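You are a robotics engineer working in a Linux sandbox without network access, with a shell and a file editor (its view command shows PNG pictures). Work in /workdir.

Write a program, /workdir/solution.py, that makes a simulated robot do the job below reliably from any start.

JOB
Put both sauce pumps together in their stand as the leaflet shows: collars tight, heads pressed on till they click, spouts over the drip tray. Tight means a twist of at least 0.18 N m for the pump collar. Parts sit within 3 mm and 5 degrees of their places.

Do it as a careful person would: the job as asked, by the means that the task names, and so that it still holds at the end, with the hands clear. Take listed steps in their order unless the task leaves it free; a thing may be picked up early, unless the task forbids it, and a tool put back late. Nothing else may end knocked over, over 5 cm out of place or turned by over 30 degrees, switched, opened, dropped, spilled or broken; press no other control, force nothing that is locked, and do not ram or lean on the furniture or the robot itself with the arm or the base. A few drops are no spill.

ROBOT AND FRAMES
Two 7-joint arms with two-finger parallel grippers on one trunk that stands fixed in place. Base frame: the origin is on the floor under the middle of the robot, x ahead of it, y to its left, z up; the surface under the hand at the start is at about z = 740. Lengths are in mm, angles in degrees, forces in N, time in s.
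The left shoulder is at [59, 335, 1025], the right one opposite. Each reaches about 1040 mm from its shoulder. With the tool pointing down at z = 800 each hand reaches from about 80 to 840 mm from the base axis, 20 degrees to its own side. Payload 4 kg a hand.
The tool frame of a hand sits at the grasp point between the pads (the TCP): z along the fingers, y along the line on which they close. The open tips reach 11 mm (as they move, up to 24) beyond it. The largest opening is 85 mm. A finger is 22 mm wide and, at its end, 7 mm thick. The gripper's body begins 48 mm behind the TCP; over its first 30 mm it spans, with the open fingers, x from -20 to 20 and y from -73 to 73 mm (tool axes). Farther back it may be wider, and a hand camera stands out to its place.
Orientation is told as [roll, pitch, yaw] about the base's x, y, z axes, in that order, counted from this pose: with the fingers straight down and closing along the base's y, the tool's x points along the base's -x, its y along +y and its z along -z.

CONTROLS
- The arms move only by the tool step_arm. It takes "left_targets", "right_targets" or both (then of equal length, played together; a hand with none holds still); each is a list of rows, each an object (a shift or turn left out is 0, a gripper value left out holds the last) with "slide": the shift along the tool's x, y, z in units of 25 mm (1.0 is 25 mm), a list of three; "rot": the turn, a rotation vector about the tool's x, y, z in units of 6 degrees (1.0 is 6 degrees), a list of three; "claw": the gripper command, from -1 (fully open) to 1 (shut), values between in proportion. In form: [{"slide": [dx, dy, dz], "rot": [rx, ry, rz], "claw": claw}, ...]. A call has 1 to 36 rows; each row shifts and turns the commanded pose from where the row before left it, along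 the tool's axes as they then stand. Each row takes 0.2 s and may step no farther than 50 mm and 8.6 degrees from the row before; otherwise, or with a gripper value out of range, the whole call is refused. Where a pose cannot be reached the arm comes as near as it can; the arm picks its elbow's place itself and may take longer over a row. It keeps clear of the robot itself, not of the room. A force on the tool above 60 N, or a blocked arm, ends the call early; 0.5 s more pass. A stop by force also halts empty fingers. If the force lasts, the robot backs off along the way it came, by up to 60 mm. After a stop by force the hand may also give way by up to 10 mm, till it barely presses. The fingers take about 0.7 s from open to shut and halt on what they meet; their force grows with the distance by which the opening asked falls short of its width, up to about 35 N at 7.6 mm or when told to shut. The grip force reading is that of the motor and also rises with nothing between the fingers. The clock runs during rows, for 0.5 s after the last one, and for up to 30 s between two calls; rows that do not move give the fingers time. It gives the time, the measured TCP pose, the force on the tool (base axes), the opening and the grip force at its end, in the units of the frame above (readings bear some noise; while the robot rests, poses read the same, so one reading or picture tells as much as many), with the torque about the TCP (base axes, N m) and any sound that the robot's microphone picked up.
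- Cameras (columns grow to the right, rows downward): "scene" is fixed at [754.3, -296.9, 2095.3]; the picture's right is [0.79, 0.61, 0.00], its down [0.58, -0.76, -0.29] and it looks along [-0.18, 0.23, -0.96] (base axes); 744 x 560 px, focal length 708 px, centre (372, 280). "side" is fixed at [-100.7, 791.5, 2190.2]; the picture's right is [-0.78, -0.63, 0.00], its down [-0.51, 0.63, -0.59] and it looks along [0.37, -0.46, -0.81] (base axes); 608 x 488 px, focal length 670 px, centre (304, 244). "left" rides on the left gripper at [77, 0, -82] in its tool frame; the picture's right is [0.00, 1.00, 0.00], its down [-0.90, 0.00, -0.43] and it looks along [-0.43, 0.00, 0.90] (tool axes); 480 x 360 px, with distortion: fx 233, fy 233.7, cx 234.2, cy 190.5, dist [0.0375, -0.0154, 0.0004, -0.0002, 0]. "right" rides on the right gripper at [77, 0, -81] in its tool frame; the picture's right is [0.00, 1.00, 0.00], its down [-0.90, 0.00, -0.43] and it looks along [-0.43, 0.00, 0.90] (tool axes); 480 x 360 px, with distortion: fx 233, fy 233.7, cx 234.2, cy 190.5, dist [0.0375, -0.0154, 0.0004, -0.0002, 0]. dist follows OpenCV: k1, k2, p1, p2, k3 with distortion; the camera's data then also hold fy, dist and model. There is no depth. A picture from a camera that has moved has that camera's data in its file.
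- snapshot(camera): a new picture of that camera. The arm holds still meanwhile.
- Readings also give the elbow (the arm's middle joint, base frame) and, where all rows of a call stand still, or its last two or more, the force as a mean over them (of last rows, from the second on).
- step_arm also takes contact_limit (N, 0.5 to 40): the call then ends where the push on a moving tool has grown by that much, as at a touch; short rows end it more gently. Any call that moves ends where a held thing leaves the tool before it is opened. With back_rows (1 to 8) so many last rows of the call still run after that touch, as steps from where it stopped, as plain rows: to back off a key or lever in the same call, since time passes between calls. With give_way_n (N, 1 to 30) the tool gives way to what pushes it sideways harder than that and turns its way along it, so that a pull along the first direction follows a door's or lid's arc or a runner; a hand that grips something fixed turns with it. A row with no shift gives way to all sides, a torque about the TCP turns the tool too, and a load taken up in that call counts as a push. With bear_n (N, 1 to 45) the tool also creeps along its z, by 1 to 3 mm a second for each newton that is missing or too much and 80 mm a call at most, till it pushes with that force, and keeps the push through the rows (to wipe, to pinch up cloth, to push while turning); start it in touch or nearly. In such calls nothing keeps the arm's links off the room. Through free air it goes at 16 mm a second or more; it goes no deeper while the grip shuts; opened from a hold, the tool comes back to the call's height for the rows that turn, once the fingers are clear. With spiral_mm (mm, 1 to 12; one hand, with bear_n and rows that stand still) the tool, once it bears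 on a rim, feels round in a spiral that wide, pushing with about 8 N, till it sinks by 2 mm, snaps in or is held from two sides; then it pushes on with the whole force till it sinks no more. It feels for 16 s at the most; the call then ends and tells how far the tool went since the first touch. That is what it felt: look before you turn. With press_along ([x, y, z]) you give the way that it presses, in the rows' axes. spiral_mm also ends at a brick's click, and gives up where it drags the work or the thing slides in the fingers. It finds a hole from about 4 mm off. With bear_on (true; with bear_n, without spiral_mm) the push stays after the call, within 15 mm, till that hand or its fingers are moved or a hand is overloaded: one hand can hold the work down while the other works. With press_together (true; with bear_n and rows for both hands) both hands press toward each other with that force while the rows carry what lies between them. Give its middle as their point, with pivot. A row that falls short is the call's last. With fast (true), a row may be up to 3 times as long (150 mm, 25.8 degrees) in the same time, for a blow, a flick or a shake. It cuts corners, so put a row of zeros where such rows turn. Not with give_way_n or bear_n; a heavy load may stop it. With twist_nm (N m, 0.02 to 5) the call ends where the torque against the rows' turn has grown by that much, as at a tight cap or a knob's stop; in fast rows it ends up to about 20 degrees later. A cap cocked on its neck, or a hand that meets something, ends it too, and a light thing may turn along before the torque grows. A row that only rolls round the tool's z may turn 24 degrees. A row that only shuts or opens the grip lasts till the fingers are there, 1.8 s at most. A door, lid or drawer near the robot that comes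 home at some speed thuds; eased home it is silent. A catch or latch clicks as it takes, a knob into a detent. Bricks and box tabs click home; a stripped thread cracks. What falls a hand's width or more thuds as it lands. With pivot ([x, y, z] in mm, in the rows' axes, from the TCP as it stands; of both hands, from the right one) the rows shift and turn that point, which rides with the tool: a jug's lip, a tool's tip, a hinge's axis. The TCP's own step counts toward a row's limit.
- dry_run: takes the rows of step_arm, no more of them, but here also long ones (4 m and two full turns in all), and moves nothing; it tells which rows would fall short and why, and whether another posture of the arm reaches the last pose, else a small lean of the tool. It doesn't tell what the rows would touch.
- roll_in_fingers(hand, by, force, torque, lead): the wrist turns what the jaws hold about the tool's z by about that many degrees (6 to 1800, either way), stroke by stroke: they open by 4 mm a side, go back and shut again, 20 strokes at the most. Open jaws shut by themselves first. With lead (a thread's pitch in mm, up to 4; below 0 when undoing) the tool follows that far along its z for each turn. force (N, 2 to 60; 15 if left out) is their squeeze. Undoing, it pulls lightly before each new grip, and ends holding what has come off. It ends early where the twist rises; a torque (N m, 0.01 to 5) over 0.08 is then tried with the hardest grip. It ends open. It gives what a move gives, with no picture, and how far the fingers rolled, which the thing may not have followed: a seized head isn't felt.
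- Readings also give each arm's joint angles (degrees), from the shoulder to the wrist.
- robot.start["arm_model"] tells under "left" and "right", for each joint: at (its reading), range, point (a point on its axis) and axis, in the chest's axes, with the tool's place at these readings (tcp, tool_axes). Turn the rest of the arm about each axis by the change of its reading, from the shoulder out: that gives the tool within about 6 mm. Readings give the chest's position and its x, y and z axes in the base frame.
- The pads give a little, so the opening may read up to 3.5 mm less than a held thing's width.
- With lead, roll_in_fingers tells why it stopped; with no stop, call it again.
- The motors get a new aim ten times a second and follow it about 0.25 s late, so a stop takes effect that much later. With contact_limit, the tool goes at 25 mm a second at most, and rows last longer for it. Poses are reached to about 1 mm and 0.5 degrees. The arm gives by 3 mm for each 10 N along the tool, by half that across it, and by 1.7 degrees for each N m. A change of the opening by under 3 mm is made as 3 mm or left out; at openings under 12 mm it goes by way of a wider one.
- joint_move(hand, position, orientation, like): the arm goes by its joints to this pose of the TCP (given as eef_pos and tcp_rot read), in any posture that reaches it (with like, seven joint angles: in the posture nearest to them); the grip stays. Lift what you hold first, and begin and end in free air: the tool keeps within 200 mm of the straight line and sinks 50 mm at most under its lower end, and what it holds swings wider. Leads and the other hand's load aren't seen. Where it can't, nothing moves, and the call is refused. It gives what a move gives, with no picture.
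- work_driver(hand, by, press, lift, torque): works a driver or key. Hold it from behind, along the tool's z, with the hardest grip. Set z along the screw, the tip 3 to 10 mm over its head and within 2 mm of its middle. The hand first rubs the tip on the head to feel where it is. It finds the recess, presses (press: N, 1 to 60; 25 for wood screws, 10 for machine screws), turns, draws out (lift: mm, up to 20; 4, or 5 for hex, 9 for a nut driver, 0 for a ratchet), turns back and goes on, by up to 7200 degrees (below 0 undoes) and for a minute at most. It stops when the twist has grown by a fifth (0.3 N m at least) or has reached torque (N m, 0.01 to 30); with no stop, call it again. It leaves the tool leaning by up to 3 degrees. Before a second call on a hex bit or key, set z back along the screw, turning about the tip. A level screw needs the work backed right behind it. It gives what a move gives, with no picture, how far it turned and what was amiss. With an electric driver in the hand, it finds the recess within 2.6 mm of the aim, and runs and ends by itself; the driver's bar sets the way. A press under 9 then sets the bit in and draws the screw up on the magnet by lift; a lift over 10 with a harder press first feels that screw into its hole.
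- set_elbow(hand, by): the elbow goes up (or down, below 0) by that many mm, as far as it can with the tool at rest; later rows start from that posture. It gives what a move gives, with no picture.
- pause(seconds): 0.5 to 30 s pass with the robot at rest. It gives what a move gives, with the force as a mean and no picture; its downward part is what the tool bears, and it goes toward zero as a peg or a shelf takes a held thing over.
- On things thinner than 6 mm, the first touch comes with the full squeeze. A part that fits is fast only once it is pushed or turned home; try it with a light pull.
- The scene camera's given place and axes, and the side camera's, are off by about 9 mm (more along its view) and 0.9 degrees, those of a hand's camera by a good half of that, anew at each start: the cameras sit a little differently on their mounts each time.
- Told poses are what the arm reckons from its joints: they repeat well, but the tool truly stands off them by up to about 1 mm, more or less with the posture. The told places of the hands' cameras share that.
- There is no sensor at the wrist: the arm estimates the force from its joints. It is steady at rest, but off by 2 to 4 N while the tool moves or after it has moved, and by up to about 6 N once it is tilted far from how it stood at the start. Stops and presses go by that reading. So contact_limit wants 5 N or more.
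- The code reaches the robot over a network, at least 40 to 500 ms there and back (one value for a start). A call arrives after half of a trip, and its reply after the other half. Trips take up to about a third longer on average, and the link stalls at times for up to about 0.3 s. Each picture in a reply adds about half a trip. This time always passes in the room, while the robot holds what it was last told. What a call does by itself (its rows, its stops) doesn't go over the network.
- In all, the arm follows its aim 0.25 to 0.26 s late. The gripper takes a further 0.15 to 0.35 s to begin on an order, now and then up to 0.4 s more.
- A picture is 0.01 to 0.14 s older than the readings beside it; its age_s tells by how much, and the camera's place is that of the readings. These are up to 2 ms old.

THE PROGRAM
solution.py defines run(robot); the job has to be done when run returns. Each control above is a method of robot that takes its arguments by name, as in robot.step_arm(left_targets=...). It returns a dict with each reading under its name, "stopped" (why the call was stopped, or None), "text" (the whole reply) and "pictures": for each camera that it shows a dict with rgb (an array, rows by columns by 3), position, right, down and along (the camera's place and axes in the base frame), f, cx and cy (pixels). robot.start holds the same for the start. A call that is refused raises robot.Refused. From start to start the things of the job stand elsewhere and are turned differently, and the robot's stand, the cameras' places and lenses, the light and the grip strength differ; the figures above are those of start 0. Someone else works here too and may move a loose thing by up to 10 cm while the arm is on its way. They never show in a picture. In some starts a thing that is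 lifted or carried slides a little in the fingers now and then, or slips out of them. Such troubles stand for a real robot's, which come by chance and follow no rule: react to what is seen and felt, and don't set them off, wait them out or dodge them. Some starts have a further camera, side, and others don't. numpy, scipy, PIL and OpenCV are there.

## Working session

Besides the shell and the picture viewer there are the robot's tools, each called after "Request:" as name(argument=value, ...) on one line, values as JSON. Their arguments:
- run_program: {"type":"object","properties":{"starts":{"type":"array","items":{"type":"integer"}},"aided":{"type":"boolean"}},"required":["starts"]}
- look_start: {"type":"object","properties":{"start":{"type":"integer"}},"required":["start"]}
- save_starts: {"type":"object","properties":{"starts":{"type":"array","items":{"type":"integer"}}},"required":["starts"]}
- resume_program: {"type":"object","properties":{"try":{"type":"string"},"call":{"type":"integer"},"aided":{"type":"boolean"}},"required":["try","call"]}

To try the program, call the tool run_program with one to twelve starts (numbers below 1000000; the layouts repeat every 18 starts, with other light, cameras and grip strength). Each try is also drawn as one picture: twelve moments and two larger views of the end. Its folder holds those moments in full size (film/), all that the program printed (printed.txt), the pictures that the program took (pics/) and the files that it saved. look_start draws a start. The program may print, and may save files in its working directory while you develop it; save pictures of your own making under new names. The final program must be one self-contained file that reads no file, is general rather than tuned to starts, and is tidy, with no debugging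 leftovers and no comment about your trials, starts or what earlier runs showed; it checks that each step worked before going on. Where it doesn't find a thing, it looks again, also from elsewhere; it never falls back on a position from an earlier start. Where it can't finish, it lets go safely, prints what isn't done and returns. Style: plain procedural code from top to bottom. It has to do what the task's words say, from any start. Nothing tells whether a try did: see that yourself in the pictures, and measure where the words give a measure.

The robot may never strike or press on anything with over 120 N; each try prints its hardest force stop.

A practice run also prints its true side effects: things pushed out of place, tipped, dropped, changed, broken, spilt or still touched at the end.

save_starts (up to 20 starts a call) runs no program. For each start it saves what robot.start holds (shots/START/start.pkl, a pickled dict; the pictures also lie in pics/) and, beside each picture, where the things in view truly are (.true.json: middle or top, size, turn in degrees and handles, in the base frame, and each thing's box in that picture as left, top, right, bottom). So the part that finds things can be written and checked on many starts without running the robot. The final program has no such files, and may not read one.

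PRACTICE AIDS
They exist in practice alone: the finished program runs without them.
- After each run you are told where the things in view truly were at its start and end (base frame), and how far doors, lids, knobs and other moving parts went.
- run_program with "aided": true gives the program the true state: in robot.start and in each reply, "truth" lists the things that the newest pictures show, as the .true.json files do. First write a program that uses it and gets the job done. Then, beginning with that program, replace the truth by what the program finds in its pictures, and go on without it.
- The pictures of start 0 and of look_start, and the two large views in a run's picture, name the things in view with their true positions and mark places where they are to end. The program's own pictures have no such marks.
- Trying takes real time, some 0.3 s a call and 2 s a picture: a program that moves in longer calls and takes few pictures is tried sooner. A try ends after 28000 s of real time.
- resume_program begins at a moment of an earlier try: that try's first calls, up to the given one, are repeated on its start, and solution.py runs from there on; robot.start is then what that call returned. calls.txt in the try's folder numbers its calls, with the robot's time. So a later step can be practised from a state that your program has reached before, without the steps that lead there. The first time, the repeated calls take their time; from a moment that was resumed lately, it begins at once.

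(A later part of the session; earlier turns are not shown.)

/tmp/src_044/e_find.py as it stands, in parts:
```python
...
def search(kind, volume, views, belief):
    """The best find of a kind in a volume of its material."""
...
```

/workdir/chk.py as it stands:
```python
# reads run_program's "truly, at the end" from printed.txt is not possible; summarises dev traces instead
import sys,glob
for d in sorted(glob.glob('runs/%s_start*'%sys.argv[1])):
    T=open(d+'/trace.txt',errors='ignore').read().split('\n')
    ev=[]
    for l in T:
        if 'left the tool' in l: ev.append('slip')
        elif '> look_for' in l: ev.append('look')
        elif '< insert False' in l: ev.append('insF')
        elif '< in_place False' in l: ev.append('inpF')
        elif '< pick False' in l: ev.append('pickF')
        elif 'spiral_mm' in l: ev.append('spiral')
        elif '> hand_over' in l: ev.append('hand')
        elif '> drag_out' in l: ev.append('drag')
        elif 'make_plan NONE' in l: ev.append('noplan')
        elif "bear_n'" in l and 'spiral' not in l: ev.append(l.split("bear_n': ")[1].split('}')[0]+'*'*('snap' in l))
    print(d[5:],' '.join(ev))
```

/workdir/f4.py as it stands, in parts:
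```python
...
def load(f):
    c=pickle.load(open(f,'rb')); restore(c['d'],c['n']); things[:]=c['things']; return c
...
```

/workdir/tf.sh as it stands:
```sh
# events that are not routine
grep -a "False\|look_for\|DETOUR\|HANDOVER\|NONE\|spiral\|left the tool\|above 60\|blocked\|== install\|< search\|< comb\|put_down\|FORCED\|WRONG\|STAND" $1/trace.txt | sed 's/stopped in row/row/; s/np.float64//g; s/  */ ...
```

Request:
run_program(starts=[315,316,317,318,319,320,321,322,323,324])

```text
start 315: the program ran to its end; ended at 925 s after 455 calls; force stops 0; side effects: none; picture: runs/048_start315/film.png
truly, at the start (base frame, mm): pump stand middle [545.0, -57.0, 762.0], turned -91.0 degrees; strawberry jar middle [683.0, 178.0, 784.0], turned 175.0 degrees; jar lid middle [594.0, 336.0, 754.0], turned -114.0 degrees; pump barrel middle [347.0, 230.0, 796.0], turned -150.0 degrees; valve ball middle [513.0, 91.0, 757.0], turned -69.0 degrees; pump plunger middle [586.0, 259.0, 801.0], turned 21.0 degrees; chocolate jar middle [576.0, -342.0, 789.0], turned 24.0 degrees; jar lid middle [598.0, -232.0, 762.0], turned -46.0 degrees; pump barrel middle [643.0, -430.0, 786.0], turned -109.0 degrees; valve ball middle [510.0, -207.0, 757.0], turned 71.0 degrees; pump plunger middle [450.0, -414.0, 791.0], turned -58.0 degrees; drip tray middle [332.0, -207.0, 759.0], turned -62.0 degrees; pump collar middle [507.0, 318.0, 759.0], turned -176.0 degrees; pump head middle [436.0, 291.0, 760.0], turned -169.0 degrees; pump collar middle [430.0, -230.0, 763.0], turned -90.0 degrees; pump head middle [430.0, -326.0, 763.0], turned 0.0 degrees
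truly, at the end (base frame, mm): pump stand middle [546.0, -57.0, 762.0], turned -91.0 degrees; strawberry jar middle [584.0, -9.0, 787.0], turned 88.0 degrees; jar lid middle [584.0, -9.0, 832.0], turned 87.0 degrees; pump barrel middle [582.0, -106.0, 806.0], turned 117.0 degrees; valve ball middle [584.0, -9.0, 770.0], turned 38.0 degrees; pump plunger middle [585.0, -9.0, 842.0], turned -6.0 degrees; chocolate jar middle [582.0, -106.0, 787.0], turned 88.0 degrees; jar lid middle [583.0, -106.0, 832.0], turned 87.0 degrees; pump barrel middle [584.0, -9.0, 806.0], turned -68.0 degrees; valve ball middle [582.0, -106.0, 770.0], turned -28.0 degrees; pump plunger middle [583.0, -106.0, 842.0], turned -23.0 degrees; drip tray middle [491.0, -56.0, 757.0], turned 90.0 degrees; pump collar middle [584.0, -9.0, 846.0], turned 48.0 degrees; pump head middle [547.0, -106.0, 896.0], turned -91.0 degrees; pump collar middle [583.0, -106.0, 846.0], turned -119.0 degrees; pump head middle [549.0, -8.0, 895.0], turned -91.0 degrees
Both pumps are put together.
 str:48 cho:32 lid:34 lid:32 bar:29 bar:32 bal:41 bal:92 plu:26 plu:28 col:117 col:100 hea:53 hea:62 tra:35 | real 640 cpu 76 calls 456

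start 316: the program ran to its end; ended at 869 s after 436 calls; force stops 0; side effects: none; picture: runs/048_start316/film.png
truly, at the start (base frame, mm): pump stand middle [493.0, -4.0, 762.0], turned 180.0 degrees; strawberry jar middle [636.0, 297.0, 785.0], turned -176.0 degrees; jar lid middle [522.0, 148.0, 762.0], turned 141.0 degrees; pump barrel middle [544.0, 305.0, 796.0], turned 16.0 degrees; valve ball middle [394.0, 166.0, 757.0], turned 21.0 degrees; pump plunger middle [283.0, 232.0, 801.0], turned 123.0 degrees; chocolate jar middle [605.0, -319.0, 789.0], turned -58.0 degrees; jar lid middle [532.0, -215.0, 762.0], turned -99.0 degrees; pump barrel middle [613.0, -199.0, 796.0], turned 36.0 degrees; valve ball middle [456.0, -202.0, 757.0], turned -166.0 degrees; pump plunger middle [531.0, -393.0, 791.0], turned 107.0 degrees; drip tray middle [266.0, -313.0, 756.0], turned 108.0 degrees; pump collar middle [342.0, 168.0, 763.0], turned 169.0 degrees; pump head middle [309.0, 298.0, 760.0], turned -106.0 degrees; pump collar middle [510.0, -300.0, 763.0], turned -150.0 degrees; pump head middle [408.0, -307.0, 760.0], turned 5.0 degrees
truly, at the end (base frame, mm): pump stand middle [493.0, -4.0, 762.0], turned 180.0 degrees; strawberry jar middle [541.0, -41.0, 787.0], turned 179.0 degrees; jar lid middle [542.0, -41.0, 832.0], turned 179.0 degrees; pump barrel middle [446.0, -42.0, 806.0], turned -31.0 degrees; valve ball middle [446.0, -42.0, 770.0], turned 75.0 degrees; pump plunger middle [445.0, -42.0, 842.0], turned 101.0 degrees; chocolate jar middle [445.0, -41.0, 787.0], turned -1.0 degrees; jar lid middle [445.0, -41.0, 832.0], turned 178.0 degrees; pump barrel middle [542.0, -41.0, 806.0], turned 49.0 degrees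; valve ball middle [542.0, -41.0, 770.0], turned -98.0 degrees; pump plunger middle [542.0, -41.0, 842.0], turned 134.0 degrees; drip tray middle [493.0, 50.0, 757.0], turned 180.0 degrees; pump collar middle [445.0, -41.0, 846.0], turned 118.0 degrees; pump head middle [445.0, -6.0, 895.0], turned -180.0 degrees; pump collar middle [542.0, -41.0, 846.0], turned -132.0 degrees; pump head middle [542.0, -5.0, 895.0], turned -180.0 degrees
Both pumps are put together.
 str:46 cho:29 lid:28 lid:30 bar:25 bar:29 bal:97 bal:30 plu:29 plu:28 col:104 col:112 hea:52 hea:48 tra:34 | real 604 cpu 65 calls 437

start 317: the program ran to its end; ended at 1348 s after 585 calls; force stops 0; side effects: none; picture: runs/048_start317/film.png
truly, at the start (base frame, mm): pump stand middle [412.0, 2.0, 762.0], turned -33.0 degrees; strawberry jar middle [545.0, 267.0, 789.0], turned 85.0 degrees; jar lid middle [586.0, 186.0, 762.0], turned 86.0 degrees; pump barrel middle [301.0, 218.0, 796.0], turned 143.0 degrees; valve ball middle [354.0, 195.0, 757.0], turned -138.0 degrees; pump plunger middle [381.0, 303.0, 801.0], turned -89.0 degrees; chocolate jar middle [555.0, -300.0, 789.0], turned -90.0 degrees; jar lid middle [530.0, -201.0, 762.0], turned 20.0 degrees; pump barrel middle [455.0, -310.0, 796.0], turned -90.0 degrees; valve ball middle [475.0, -271.0, 757.0], turned -107.0 degrees; pump plunger middle [456.0, -385.0, 791.0], turned 102.0 degrees; drip tray middle [284.0, -307.0, 759.0], turned -118.0 degrees; pump collar middle [457.0, 401.0, 753.0], turned -170.0 degrees; pump head middle [282.0, 296.0, 760.0], turned -90.0 degrees; pump collar middle [395.0, -212.0, 763.0], turned 127.0 degrees; pump head middle [601.0, -412.0, 753.0], turned -38.0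 degrees
truly, at the end (base frame, mm): pump stand middle [412.0, 2.0, 762.0], turned -33.0 degrees; strawberry jar middle [392.0, 58.0, 787.0], turned -33.0 degrees; jar lid middle [392.0, 58.0, 832.0], turned 146.0 degrees; pump barrel middle [391.0, 58.0, 806.0], turned 143.0 degrees; valve ball middle [391.0, 58.0, 770.0], turned 50.0 degrees; pump plunger middle [392.0, 58.0, 842.0], turned -118.0 degrees; chocolate jar middle [474.0, 8.0, 787.0], turned -33.0 degrees; jar lid middle [474.0, 8.0, 832.0], turned -34.0 degrees; pump barrel middle [474.0, 8.0, 806.0], turned -50.0 degrees; valve ball middle [474.0, 8.0, 770.0], turned -16.0 degrees; pump plunger middle [474.0, 8.0, 842.0], turned 142.0 degrees; drip tray middle [383.0, -43.0, 757.0], turned -33.0 degrees; pump collar middle [474.0, 8.0, 846.0], turned 116.0 degrees; pump head middle [373.0, 27.0, 895.0], turned -32.0 degrees; pump collar middle [392.0, 58.0, 846.0], turned 159.0 degrees; pump head middle [454.0, -22.0, 895.0], turned -33.0 degrees
  80 p28   199.2   WRONG WAY UP, now strawberry jar [392.5  59.8 787.3] yaw -33 tilt 180.0 sc 0.13
 149 p51   352.8   WRONG WAY UP, now strawberry jar [392.5  59.  787.3] yaw -32 tilt 180.0 sc 0.58
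Both pumps are put together.
 str:407 cho:31 lid:29 lid:111 bar:34 bar:34 bal:46 bal:37 plu:33 plu:34 col:118 col:111 hea:57 hea:54 tra:38 | real 768 cpu 90 calls 586

start 318: the program ran to its end; ended at 1035 s after 450 calls; force stops 0; side effects: none; picture: runs/048_start318/film.png
truly, at the start (base frame, mm): pump stand middle [359.0, 2.0, 762.0], turned -121.0 degrees; strawberry jar middle [524.0, 286.0, 789.0], turned 176.0 degrees; jar lid middle [558.0, 369.0, 758.0], turned 90.0 degrees; pump barrel middle [368.0, 215.0, 796.0], turned -179.0 degrees; valve ball middle [559.0, 81.0, 747.0], turned 15.0 degrees; pump plunger middle [443.0, 218.0, 801.0], turned 43.0 degrees; chocolate jar middle [541.0, -321.0, 789.0], turned -64.0 degrees; jar lid middle [568.0, -187.0, 762.0], turned 56.0 degrees; pump barrel middle [416.0, -390.0, 786.0], turned 87.0 degrees; valve ball middle [424.0, -340.0, 757.0], turned -148.0 degrees; pump plunger middle [465.0, -216.0, 801.0], turned 5.0 degrees; drip tray middle [310.0, -245.0, 759.0], turned -90.0 degrees; pump collar middle [512.0, 200.0, 763.0], turned 159.0 degrees; pump head middle [308.0, 286.0, 763.0], turned 15.0 degrees; pump collar middle [380.0, -180.0, 763.0], turned -90.0 degrees; pump head middle [380.0, -276.0, 763.0], turned 0.0 degrees
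truly, at the end (base frame, mm): pump stand middle [359.0, 2.0, 762.0], turned -121.0 degrees; strawberry jar middle [417.0, 24.0, 787.0], turned -121.0 degrees; jar lid middle [367.0, -59.0, 832.0], turned -122.0 degrees; pump barrel middle [367.0, -58.0, 806.0], turned 155.0 degrees; valve ball middle [417.0, 25.0, 770.0], turned -10.0 degrees; pump plunger middle [418.0, 24.0, 842.0], turned 10.0 degrees; chocolate jar middle [367.0, -59.0, 787.0], turned -122.0 degrees; jar lid middle [417.0, 24.0, 832.0], turned 59.0 degrees; pump barrel middle [417.0, 25.0, 806.0], turned 146.0 degrees; valve ball middle [367.0, -58.0, 770.0], turned -17.0 degrees; pump plunger middle [367.0, -58.0, 842.0], turned 22.0 degrees; drip tray middle [314.0, 30.0, 757.0], turned 59.0 degrees; pump collar middle [417.0, 24.0, 846.0], turned 115.0 degrees; pump head middle [336.0, -40.0, 896.0], turned -121.0 degrees; pump collar middle [367.0, -59.0, 846.0], turned -107.0 degrees; pump head middle [387.0, 43.0, 895.0], turned -121.0 degrees
Both pumps are put together.
 str:58 cho:34 lid:30 lid:44 bar:36 bar:33 bal:41 bal:104 plu:31 plu:33 col:111 col:114 hea:62 hea:68 tra:71 | real 674 cpu 74 calls 451

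start 319: the program ran to its end; ended at 953 s after 479 calls; force stops 0; side effects: none; picture: runs/048_start319/film.png
truly, at the start (base frame, mm): pump stand middle [511.0, -38.0, 762.0], turned -180.0 degrees; strawberry jar middle [436.0, 213.0, 789.0], turned 86.0 degrees; jar lid middle [504.0, 333.0, 758.0], turned 150.0 degrees; pump barrel middle [348.0, 238.0, 796.0], turned -91.0 degrees; valve ball middle [635.0, 86.0, 747.0], turned 62.0 degrees; pump plunger middle [544.0, 222.0, 801.0], turned -94.0 degrees; chocolate jar middle [651.0, -414.0, 785.0], turned -99.0 degrees; jar lid middle [593.0, -235.0, 762.0], turned -90.0 degrees; pump barrel middle [520.0, -328.0, 796.0], turned -128.0 degrees; valve ball middle [664.0, -326.0, 747.0], turned -82.0 degrees; pump plunger middle [484.0, -252.0, 801.0], turned 96.0 degrees; drip tray middle [377.0, -348.0, 759.0], turned 33.0 degrees; pump collar middle [438.0, 78.0, 760.0], turned 175.0 degrees; pump head middle [320.0, 160.0, 760.0], turned -51.0 degrees; pump collar middle [418.0, -221.0, 763.0], turned -90.0 degrees; pump head middle [536.0, -430.0, 753.0], turned 93.0 degrees
truly, at the end (base frame, mm): pump stand middle [511.0, -38.0, 762.0], turned -180.0 degrees; strawberry jar middle [560.0, -75.0, 787.0], turned -1.0 degrees; jar lid middle [560.0, -74.0, 832.0], turned 179.0 degrees; pump barrel middle [464.0, -76.0, 806.0], turned -110.0 degrees; valve ball middle [464.0, -76.0, 770.0], turned 112.0 degrees; pump plunger middle [464.0, -75.0, 842.0], turned -129.0 degrees; chocolate jar middle [464.0, -76.0, 787.0], turned 179.0 degrees; jar lid middle [464.0, -76.0, 832.0], turned 178.0 degrees; pump barrel middle [560.0, -75.0, 806.0], turned -104.0 degrees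; pump plunger middle [560.0, -74.0, 842.0], turned 109.0 degrees; drip tray middle [357.0, -138.0, 767.0], turned 87.0 degrees; pump collar middle [464.0, -76.0, 846.0], turned 112.0 degrees; pump head middle [464.0, -39.0, 895.0], turned -180.0 degrees; pump collar middle [560.0, -74.0, 846.0], turned -86.0 degrees; pump head middle [560.0, -38.0, 895.0], turned -180.0 degrees; pump parts board middle [479.0, -285.0, 759.0], turned -90.0 degrees
Both pumps are put together.
 str:48 cho:32 lid:27 lid:32 bar:25 bar:28 bal:96 bal:31 plu:28 plu:29 col:103 col:107 hea:50 hea:56 tra:109 | real 632 cpu 73 calls 480

start 320: the program ran to its end; ended at 842 s after 444 calls; force stops 0; side effects: none; picture: runs/048_start320/film.png
truly, at the start (base frame, mm): pump stand middle [622.0, -3.0, 762.0], turned 105.0 degrees; strawberry jar middle [687.0, 322.0, 789.0], turned -149.0 degrees; jar lid middle [516.0, 166.0, 762.0], turned 5.0 degrees; pump barrel middle [555.0, 310.0, 796.0], turned -90.0 degrees; valve ball middle [579.0, 382.0, 747.0], turned 21.0 degrees; pump plunger middle [533.0, 253.0, 801.0], turned -166.0 degrees; chocolate jar middle [685.0, -382.0, 779.0], turned -92.0 degrees; jar lid middle [630.0, -282.0, 762.0], turned -170.0 degrees; pump barrel middle [752.0, -310.0, 753.0], turned 94.0 degrees; valve ball middle [519.0, -334.0, 757.0], turned 100.0 degrees; pump plunger middle [538.0, -234.0, 801.0], turned -125.0 degrees; drip tray middle [385.0, -198.0, 759.0], turned -100.0 degrees; pump collar middle [430.0, 347.0, 763.0], turned -9.0 degrees; pump head middle [394.0, 236.0, 763.0], turned 145.0 degrees; pump collar middle [480.0, -180.0, 763.0], turned -90.0 degrees; pump head middle [533.0, -393.0, 753.0], turned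 99.0 degrees
truly, at the end (base frame, mm): pump stand middle [622.0, -3.0, 762.0], turned 105.0 degrees; strawberry jar middle [599.0, -58.0, 787.0], turned -76.0 degrees; jar lid middle [574.0, 34.0, 832.0], turned -77.0 degrees; pump barrel middle [599.0, -57.0, 806.0], turned -74.0 degrees; valve ball middle [574.0, 34.0, 770.0], turned -23.0 degrees; pump plunger middle [574.0, 34.0, 842.0], turned 170.0 degrees; chocolate jar middle [574.0, 34.0, 787.0], turned -76.0 degrees; jar lid middle [599.0, -58.0, 832.0], turned -76.0 degrees; pump barrel middle [574.0, 34.0, 806.0], turned -177.0 degrees; pump plunger middle [599.0, -58.0, 842.0], turned -103.0 degrees; drip tray middle [673.0, 12.0, 757.0], turned -75.0 degrees; pump collar middle [574.0, 34.0, 846.0], turned -53.0 degrees; pump head middle [609.0, 44.0, 895.0], turned 105.0 degrees; pump collar middle [599.0, -58.0, 846.0], turned -44.0 degrees; pump head middle [634.0, -48.0, 895.0], turned 106.0 degrees; pump parts board middle [540.0, 245.0, 759.0], turned -90.0 degrees
Both pumps are put together.
 str:54 cho:28 lid:22 lid:27 bar:24 bar:105 bal:32 bal:29 plu:25 plu:25 col:102 col:109 hea:43 hea:42 tra:26 | real 610 cpu 67 calls 445

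start 321: the program ran to its end; ended at 973 s after 469 calls; force stops 0; side effects: none; picture: runs/048_start321/film.png
truly, at the start (base frame, mm): pump stand middle [500.0, -1.0, 762.0], turned -79.0 degrees; strawberry jar middle [555.0, 300.0, 789.0], turned -90.0 degrees; jar lid middle [503.0, 407.0, 752.0], turned -160.0 degrees; pump barrel middle [455.0, 310.0, 796.0], turned -90.0 degrees; valve ball middle [586.0, 349.0, 757.0], turned -7.0 degrees; pump plunger middle [408.0, 328.0, 801.0], turned -1.0 degrees; chocolate jar middle [550.0, -380.0, 785.0], turned 43.0 degrees; jar lid middle [589.0, -215.0, 762.0], turned 174.0 degrees; pump barrel middle [441.0, -386.0, 786.0], turned 100.0 degrees; valve ball middle [529.0, -215.0, 757.0], turned -100.0 degrees; pump plunger middle [497.0, -264.0, 801.0], turned 3.0 degrees; drip tray middle [310.0, -245.0, 759.0], turned -90.0 degrees; pump collar middle [556.0, 155.0, 763.0], turned 29.0 degrees; pump head middle [358.0, 255.0, 763.0], turned 86.0 degrees; pump collar middle [380.0, -180.0, 763.0], turned -90.0 degrees; pump head middle [380.0, -276.0, 763.0], turned 0.0 degrees
truly, at the end (base frame, mm): pump stand middle [500.0, -1.0, 762.0], turned -79.0 degrees; strawberry jar middle [528.0, 53.0, 787.0], turned -80.0 degrees; jar lid middle [546.0, -40.0, 832.0], turned 99.0 degrees; pump barrel middle [546.0, -40.0, 806.0], turned -126.0 degrees; valve ball middle [546.0, -40.0, 770.0], turned -141.0 degrees; pump plunger middle [527.0, 52.0, 842.0], turned -20.0 degrees; chocolate jar middle [546.0, -41.0, 787.0], turned 100.0 degrees; jar lid middle [528.0, 53.0, 832.0], turned -80.0 degrees; pump barrel middle [528.0, 52.0, 806.0], turned 153.0 degrees; valve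 ball middle [528.0, 52.0, 770.0], turned -20.0 degrees; pump plunger middle [546.0, -40.0, 842.0], turned 11.0 degrees; drip tray middle [447.0, -12.0, 757.0], turned 101.0 degrees; pump collar middle [546.0, -40.0, 846.0], turned 11.0 degrees; pump head middle [492.0, 45.0, 895.0], turned -79.0 degrees; pump collar middle [528.0, 53.0, 846.0], turned -110.0 degrees; pump head middle [511.0, -47.0, 895.0], turned -79.0 degrees
Both pumps are put together.
 str:46 cho:28 lid:132 lid:31 bar:30 bar:30 bal:41 bal:31 plu:24 plu:69 col:109 col:113 hea:46 hea:53 tra:39 | real 688 cpu 71 calls 470

start 322: the program ran to its end; ended at 927 s after 434 calls; force stops 0; side effects: none; picture: runs/048_start322/film.png
truly, at the start (base frame, mm): pump stand middle [502.0, -62.0, 762.0], turned -93.0 degrees; strawberry jar middle [608.0, 265.0, 786.0], turned -96.0 degrees; jar lid middle [512.0, 109.0, 762.0], turned -65.0 degrees; pump barrel middle [457.0, 199.0, 796.0], turned 48.0 degrees; valve ball middle [380.0, 102.0, 757.0], turned -26.0 degrees; pump plunger middle [315.0, 211.0, 801.0], turned -114.0 degrees; chocolate jar middle [590.0, -443.0, 784.0], turned -158.0 degrees; jar lid middle [584.0, -292.0, 762.0], turned 4.0 degrees; pump barrel middle [393.0, -322.0, 796.0], turned 175.0 degrees; valve ball middle [513.0, -352.0, 757.0], turned 179.0 degrees; pump plunger middle [366.0, -372.0, 801.0], turned 163.0 degrees; drip tray middle [284.0, -199.0, 759.0], turned -116.0 degrees; pump collar middle [517.0, 335.0, 753.0], turned -160.0 degrees; pump head middle [366.0, 214.0, 763.0], turned 179.0 degrees; pump collar middle [390.0, -270.0, 763.0], turned -97.0 degrees; pump head middle [430.0, -449.0, 753.0], turned -99.0 degrees
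truly, at the end (base frame, mm): pump stand middle [502.0, -62.0, 762.0], turned -93.0 degrees; strawberry jar middle [542.0, -16.0, 787.0], turned -93.0 degrees; jar lid middle [542.0, -16.0, 832.0], turned -94.0 degrees; pump barrel middle [542.0, -17.0, 806.0], turned 28.0 degrees; valve ball middle [542.0, -17.0, 770.0], turned -95.0 degrees; pump plunger middle [539.0, -111.0, 842.0], turned 156.0 degrees; chocolate jar middle [538.0, -111.0, 787.0], turned 87.0 degrees; jar lid middle [538.0, -111.0, 832.0], turned -94.0 degrees; pump barrel middle [539.0, -111.0, 806.0], turned -165.0 degrees; valve ball middle [539.0, -111.0, 770.0], turned -96.0 degrees; pump plunger middle [542.0, -16.0, 842.0], turned -172.0 degrees; drip tray middle [449.0, -58.0, 757.0], turned -93.0 degrees; pump collar middle [542.0, -16.0, 846.0], turned -177.0 degrees; pump head middle [506.0, -15.0, 895.0], turned -92.0 degrees; pump collar middle [538.0, -111.0, 846.0], turned -99.0 degrees; pump head middle [503.0, -111.0, 895.0], turned -91.0 degrees
Both pumps are put together.
 str:54 cho:38 lid:97 lid:34 bar:32 bar:30 bal:40 bal:29 plu:27 plu:35 col:104 col:109 hea:57 hea:48 tra:30 | real 632 cpu 75 calls 435

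start 323: the program ran to its end; ended at 891 s after 405 calls; force stops 0; side effects: none; picture: runs/048_start323/film.png
truly, at the start (base frame, mm): pump stand middle [558.0, -5.0, 762.0], turned 167.0 degrees; strawberry jar middle [729.0, 289.0, 786.0], turned 62.0 degrees; jar lid middle [674.0, 186.0, 762.0], turned -110.0 degrees; pump barrel middle [425.0, 316.0, 796.0], turned 93.0 degrees; valve ball middle [423.0, 142.0, 757.0], turned -103.0 degrees; pump plunger middle [489.0, 323.0, 801.0], turned 149.0 degrees; chocolate jar middle [661.0, -367.0, 786.0], turned -48.0 degrees; jar lid middle [669.0, -227.0, 762.0], turned -58.0 degrees; pump barrel middle [551.0, -399.0, 786.0], turned -32.0 degrees; valve ball middle [555.0, -199.0, 757.0], turned -24.0 degrees; pump plunger middle [554.0, -239.0, 801.0], turned -91.0 degrees; drip tray middle [381.0, -281.0, 759.0], turned -88.0 degrees; pump collar middle [498.0, 132.0, 761.0], turned 83.0 degrees; pump head middle [386.0, 232.0, 763.0], turned 14.0 degrees; pump collar middle [484.0, -161.0, 763.0], turned -11.0 degrees; pump head middle [478.0, -268.0, 763.0], turned -1.0 degrees
truly, at the end (base frame, mm): pump stand middle [559.0, -5.0, 762.0], turned 167.0 degrees; strawberry jar middle [598.0, -51.0, 787.0], turned -14.0 degrees; jar lid middle [505.0, -32.0, 832.0], turned 167.0 degrees; pump barrel middle [505.0, -32.0, 806.0], turned 52.0 degrees; valve ball middle [598.0, -51.0, 770.0], turned 27.0 degrees; pump plunger middle [505.0, -33.0, 842.0], turned 106.0 degrees; chocolate jar middle [504.0, -31.0, 787.0], turned -13.0 degrees; jar lid middle [598.0, -51.0, 832.0], turned -15.0 degrees; pump barrel middle [598.0, -51.0, 806.0], turned -1.0 degrees;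 pump plunger middle [598.0, -51.0, 842.0], turned -74.0 degrees; drip tray middle [569.0, 48.0, 757.0], turned -13.0 degrees; pump collar middle [505.0, -32.0, 846.0], turned 43.0 degrees; pump head middle [513.0, 3.0, 895.0], turned 168.0 degrees; pump collar middle [598.0, -51.0, 846.0], turned -24.0 degrees; pump head middle [606.0, -16.0, 895.0], turned 167.0 degrees; pump parts board middle [540.0, 245.0, 759.0], turned -90.0 degrees
Both pumps are put together.
 str:55 cho:35 lid:27 lid:33 bar:33 bar:32 bal:40 bal:38 plu:27 plu:32 col:117 col:109 hea:49 hea:64 tra:36 | real 635 cpu 73 calls 406

start 324: the program ran to its end; ended at 1053 s after 464 calls; force stops 0; side effects: none; picture: runs/048_start324/film.png
truly, at the start (base frame, mm): pump stand middle [618.0, 5.0, 762.0], turned -14.0 degrees; strawberry jar middle [723.0, 271.0, 787.0], turned -119.0 degrees; jar lid middle [650.0, 188.0, 762.0], turned -94.0 degrees; pump barrel middle [587.0, 298.0, 796.0], turned 16.0 degrees; valve ball middle [582.0, 153.0, 757.0], turned -77.0 degrees; pump plunger middle [530.0, 249.0, 801.0], turned 32.0 degrees; chocolate jar middle [684.0, -311.0, 789.0], turned -172.0 degrees; jar lid middle [670.0, -188.0, 762.0], turned -29.0 degrees; pump barrel middle [498.0, -366.0, 786.0], turned 42.0 degrees; valve ball middle [606.0, -275.0, 757.0], turned 2.0 degrees; pump plunger middle [532.0, -299.0, 801.0], turned 90.0 degrees; drip tray middle [374.0, -245.0, 759.0], turned -113.0 degrees; pump collar middle [474.0, 186.0, 763.0], turned -94.0 degrees; pump head middle [406.0, 311.0, 760.0], turned -121.0 degrees; pump collar middle [477.0, -178.0, 763.0], turned -89.0 degrees; pump head middle [478.0, -274.0, 763.0], turned 1.0 degrees
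truly, at the end (base frame, mm): pump stand middle [618.0, 5.0, 762.0], turned -14.0 degrees; strawberry jar middle [581.0, 52.0, 787.0], turned 165.0 degrees; jar lid middle [674.0, 29.0, 832.0], turned -16.0 degrees; pump barrel middle [675.0, 29.0, 806.0], turned 22.0 degrees; valve ball middle [581.0, 53.0, 770.0], turned -48.0 degrees; pump plunger middle [581.0, 53.0, 842.0], turned 8.0 degrees; chocolate jar middle [674.0, 29.0, 787.0], turned -15.0 degrees; jar lid middle [581.0, 52.0, 832.0], turned -15.0 degrees; pump barrel middle [581.0, 53.0, 806.0], turned 72.0 degrees; valve ball middle [675.0, 29.0, 770.0], turned 58.0 degrees; pump plunger middle [674.0, 30.0, 842.0], turned 69.0 degrees; drip tray middle [604.0, -47.0, 757.0], turned -15.0 degrees; pump collar middle [581.0, 52.0, 846.0], turned -122.0 degrees; pump head middle [572.0, 18.0, 895.0], turned -14.0 degrees; pump collar middle [674.0, 29.0, 846.0], turned -129.0 degrees; pump head middle [666.0, -5.0, 896.0], turned -14.0 degrees
Both pumps are put together.
 str:55 cho:85 lid:34 lid:32 bar:34 bar:35 bal:107 bal:38 plu:33 plu:33 col:119 col:116 hea:63 hea:53 tra:39 | real 662 cpu 75 calls 465
```

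```bash
cd /workdir && rm weak.on; python3 chk.py 048; cat tg.sh; n=$(grep -an "== install tray" runs/048_start319/trace.txt | cut -d: -f1); sed -n "$n,\$p" runs/048_start319/trace.txt | cut -c1-230 | sed 's/stopped in row//; s/the force on the tool changed by as much as was asked[^[]*//' | grep -av "refit None\|refit True [lbpchs]"
```

```text
048_start315 look 7 13 14 20* spiral 7 13 14 20*
048_start316 look 7 13 14 20* 7 13 14 20*
048_start317 slip inpF pickF look inpF hand pickF look spiral slip look 7 13 14 20* 7 13 14 20*
048_start318 look 7 13 14 20* 7 13 14 20*
048_start319 look 7 13 14 20* spiral 7 13 14 20* slip look slip
048_start320 hand pickF look 7 13 14 20* 7 13 14 20*
048_start321 slip insF look inpF spiral spiral 7 13 14 20* 7 13 14 20*
048_start322 pickF look look 7 13 14 20* 7 13 14*
048_start323 7 13 14* spiral 7 13 14 20*
048_start324 pickF look look 7 13 14 20* 7 13 14 20*
# compact list of non-routine events
./tf.sh $1 ${2:-60} ${3:-9999} 400 | grep -v "< insert False\|< look_for missing \[\]\|'score': 0, 'edges'\|< pick False" | sed 's/ p[0-9]* [0-9.]* / /; s/! step_arm \([a-z]*\) {} FORCED: the held thing left the tool/FORCED \1/; s/ F \[.*//; s/< //; s/ cpu.*//; s/ w [0-9.]* [0-9.]* *$//; s/\([0-9]\)\.[0-9]\([] ,]\)/\1\2/g; s/{.bear_n.: 10.*/spiral/' | cut -c1-125
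 411 p113  823.7 == install tray
 413 p113  830.9 < make_plan right price 19.6 tilt 0 w 41 DETOUR at [ 376.9 -348.1  760.8] 
 413 p113  830.9 > pick 
 416 p114  834.6   < refit True tray [ 377.1 -347.6  759.5] yaw -147 tilt 0.0 sc 0.77 
 418 p115  836.5   < refit True tray [ 376.8 -348.   759.5] yaw -147 tilt 0.0 sc 0.73 
 418 p115  836.5   < refit True tray [ 376.8 -347.9  759.5] yaw -147 tilt 0.0 sc 0.76 
 421 p115  842.9 < pick True w 53.7 40.7 
 421 p115  842.9 > put_down 
 422 p115  842.9   ! step_arm right {}  17 (right hand): the held thing left the tool; the commanded pose is now th ['heard: thud'] [348.4, -156.9, 954.8] F [-0.7, -1.0, 3.8] w 17.6
 423 p116  846.7   in hand moved(tool) [0. 0. 0.] [-0.  0. -0.] w 17.6 tray [ 348.4 -156.6  935.3] yaw -79 tilt 0.2 sc 0.25
 426 p116  851.5 < put_down None w 53.7 54.8 
 426 p116  851.5 > look_for missing ['tray']
 437 p119  870.9   ! set_elbow right {'by': np.float64(23.888003195459987)} None [] [580.1, -259.1, 944.3] F [0.2, -0.7, 2.8] w 85.1
 442 p121  879.1   ! set_elbow right {'by': np.float64(12.134788637384645)} None [] [278.1, -249.2, 945.6] F [0.9, -1.1, 0.9] w 85.1
 445 p123  882.6   < search tray [ 350.7 -182.5  759.6] yaw 95 tilt 0.0 sc 0.76 cpu 2
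 453 p126  903.1   < comb tray [ 350.9 -182.5  759.6] yaw 95 tilt 0.0 sc 0.79 edges 1055 at [ 350.7 -182.5  760.8] cpu 3
 453 p126  903.1 < look_for missing [] cpu 7
 454 p126  903.1 < make_plan right price 12.3 tilt 45 w 41  at [ 350.9 -182.5  760.8] 
 454 p126  903.1 > pick 
 458 p127  917.3   < refit True tray [ 351.1 -183.3  759.5] yaw 94 tilt 0.0 sc 0.82 
 460 p128  919.2   < refit True tray [ 350.8 -183.8  759.6] yaw 94 tilt 0.0 sc 0.90 
 460 p128  919.2   < refit True tray [ 351.  -184.5  759.5] yaw 94 tilt 0.0 sc 0.80 
 463 p128  925.6 < pick True w 53.7 40.7 
 463 p128  925.6 > insert 
 464 p128  925.6   ! step_arm right {}  6 (right hand): the held thing left the tool; the commanded pose is now the ['heard: thud'] [362.9, -95.5, 959.7] F [1.3, -1.2, 1.8] w 9.2
 465 p129  927.2   in hand moved(tool) [0. 0. 0.] [0. 0. 0.] w 9.2 tray [ 377.8 -170.7  937.9] yaw 101 tilt 1.8 sc 0.25
 466 p129  930.4 < insert True w 53.7 0.0 
 468 p129  933.5 > in_place 
 469 p130  933.5   < refit True tray [512.2  16.5 757.8] yaw 180 tilt 0.0 sc 0.43 
 469 p130  933.5 < in_place True w 53.7 53.9 
 473 p130  941.5   ! set_elbow right {'by': np.float64(16.198714623650176)} None [] [558.8, -75.8, 958.9] F [0.8, -1.4, 2.2] w 46.9
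 474 p131  942.6 < aim_spout head [560.3 -39.1 894.5] yaw -180 tilt 0.0 sc 0.90 
 477 p131  946.0   ! set_elbow right {'by': np.float64(13.99757729536168)} None [] [464.6, -74.8, 958.6] F [0.3, -0.9, 4.3] w 46.9
 478 p132  947.0 < aim_spout head [464.3 -39.7 894.5] yaw -180 tilt 0.0 sc 0.79 
```

```bash
cd /workdir && cat > f62.py <<'EOF'
import pickle,glob,os,re,collections
S=collections.defaultdict(list)
for d in sorted(glob.glob('runs/0[34][0-9]_start*')):
    f=d+'/trace.txt'
    if not os.path.exists(f): continue
    T=open(f,errors='ignore').read().split('\n')
    for i,l in enumerate(T):
        if '< in_place True' in l:
            m=re.search(r'refit \w+ ([a-z ]+) \[.* sc ([0-9.]+)',T[i-1])
            if m: S[m.group(1).split()[-1]].append((float(m.group(2)),d[5:]))
for k,v in S.items():
    v.sort(); print(k,len(v),v[:7],'median',v[len(v)//2][0])
print()
for d in sorted(glob.glob('runs/0[234][0-9]_start*')):
    f=d+'/log.pkl'
    if not os.path.exists(f): continue
    try: L=pickle.load(open(f,'rb'))
    except Exception: continue
    for i,(n,k,r) in enumerate(L):
        s=r.get('stopped') if isinstance(r,dict) else None
        if s and 'left the tool' in s and 'FORCED' not in s:
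            h='left' if 'left hand' in s else 'right'
            nxt=[(m[0][:4],m[2].get(h+'_width')) for m in L[i+1:i+3]]
            prev=[m[2].get(h+'_width') for m in L[i-2:i]]
            if r[h+'_width']>3.5: print(d[5:],i,prev,r[h+'_width'],nxt,'thud' in r['text'])
EOF
python3 f62.py; grep -an "left the tool" runs/048_start319/trace.txt | head -1 | cut -c1-100; python3 - <<'EOF'
import pickle
L=pickle.load(open('/workdir/runs/048_start319/log.pkl','rb')); print(L[464][2]['stopped']); print(L[465][2].keys())
EOF
```

```text
jar 131 [(0.51, '030_start241'), (0.52, '031_start253'), (0.52, '033_start269'), (0.54, '031_start251'), (0.55, '039_start287'), (0.56, '033_start272'), (0.56, '039_start288')] median 0.76
lid 129 [(0.68, '033_start267'), (0.7, '030_start243'), (0.7, '033_start272'), (0.7, '038_start277'), (0.71, '031_start252'), (0.72, '030_start241'), (0.73, '048_start320')] median 0.83
barrel 125 [(0.52, '030_start246'), (0.54, '030_start241'), (0.55, '041_start297'), (0.56, '032_start266'), (0.56, '038_start278'), (0.57, '030_start248'), (0.58, '031_start252')] median 0.71
plunger 118 [(0.4, '039_start290'), (0.42, '048_start316'), (0.48, '033_start271'), (0.49, '039_start292'), (0.49, '048_start316'), (0.49, '048_start319'), (0.5, '031_start253')] median 0.61
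collar 116 [(0.62, '031_start252'), (0.63, '030_start241'), (0.63, '033_start272'), (0.64, '033_start272'), (0.66, '037_start265'), (0.66, '038_start281'), (0.67, '030_start242')] median 0.78
head 117 [(0.58, '039_start291'), (0.59, '030_start242'), (0.59, '031_start252'), (0.62, '033_start272'), (0.63, '031_start253'), (0.65, '033_start268'), (0.66, '033_start269')] median 0.79
tray 56 [(0.43, '048_start319'), (0.63, '032_start261'), (0.66, '031_start255'), (0.74, '031_start254'), (0.75, '032_start266'), (0.75, '039_start292'), (0.76, '038_start278')] median 0.87

025_start217 130 [53.8, 53.8] 36.3 [('snap', None), ('step', 0.0)] True
030_start241 187 [32.0, 32.0] 21.3 [('snap', None), ('step', 0.0)] True
031_start252 72 [54.0, 54.0] 32.9 [('set_', 0.0), ('step', 67.2)] False
031_start255 73 [54.1, 54.1] 42.9 [('snap', None), ('step', 0.0)] False
032_start259 618 [40.8, 40.8] 18.4 [('snap', None), ('step', 0.0)] False
032_start266 814 [54.0, 41.2] 30.0 [('step', 0.0), ('step', 54.0)] False
038_start279 95 [67.3, 54.0] 40.7 [('step', 0.0), ('step', 67.3)] False
038_start279 175 [31.8, 31.8] 20.7 [('snap', None), ('step', 0.0)] True
048_start317 73 [54.1, 54.1] 27.5 [('snap', None), ('step', 0.0)] False
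048_start319 422 [40.7, 40.7] 17.6 [('snap', None), ('step', 0.0)] True
048_start319 464 [40.7, 40.7] 9.2 [('snap', None), ('step', 0.0)] True
346: 422 p115  842.9   ! step_arm right {} stopped in row 17 (right hand): the held thing left the t
stopped in row 6 (right hand): the held thing left the tool; the commanded pose is now the measured one
dict_keys(['stopped', 'text', 'taken', 'pictures'])
```

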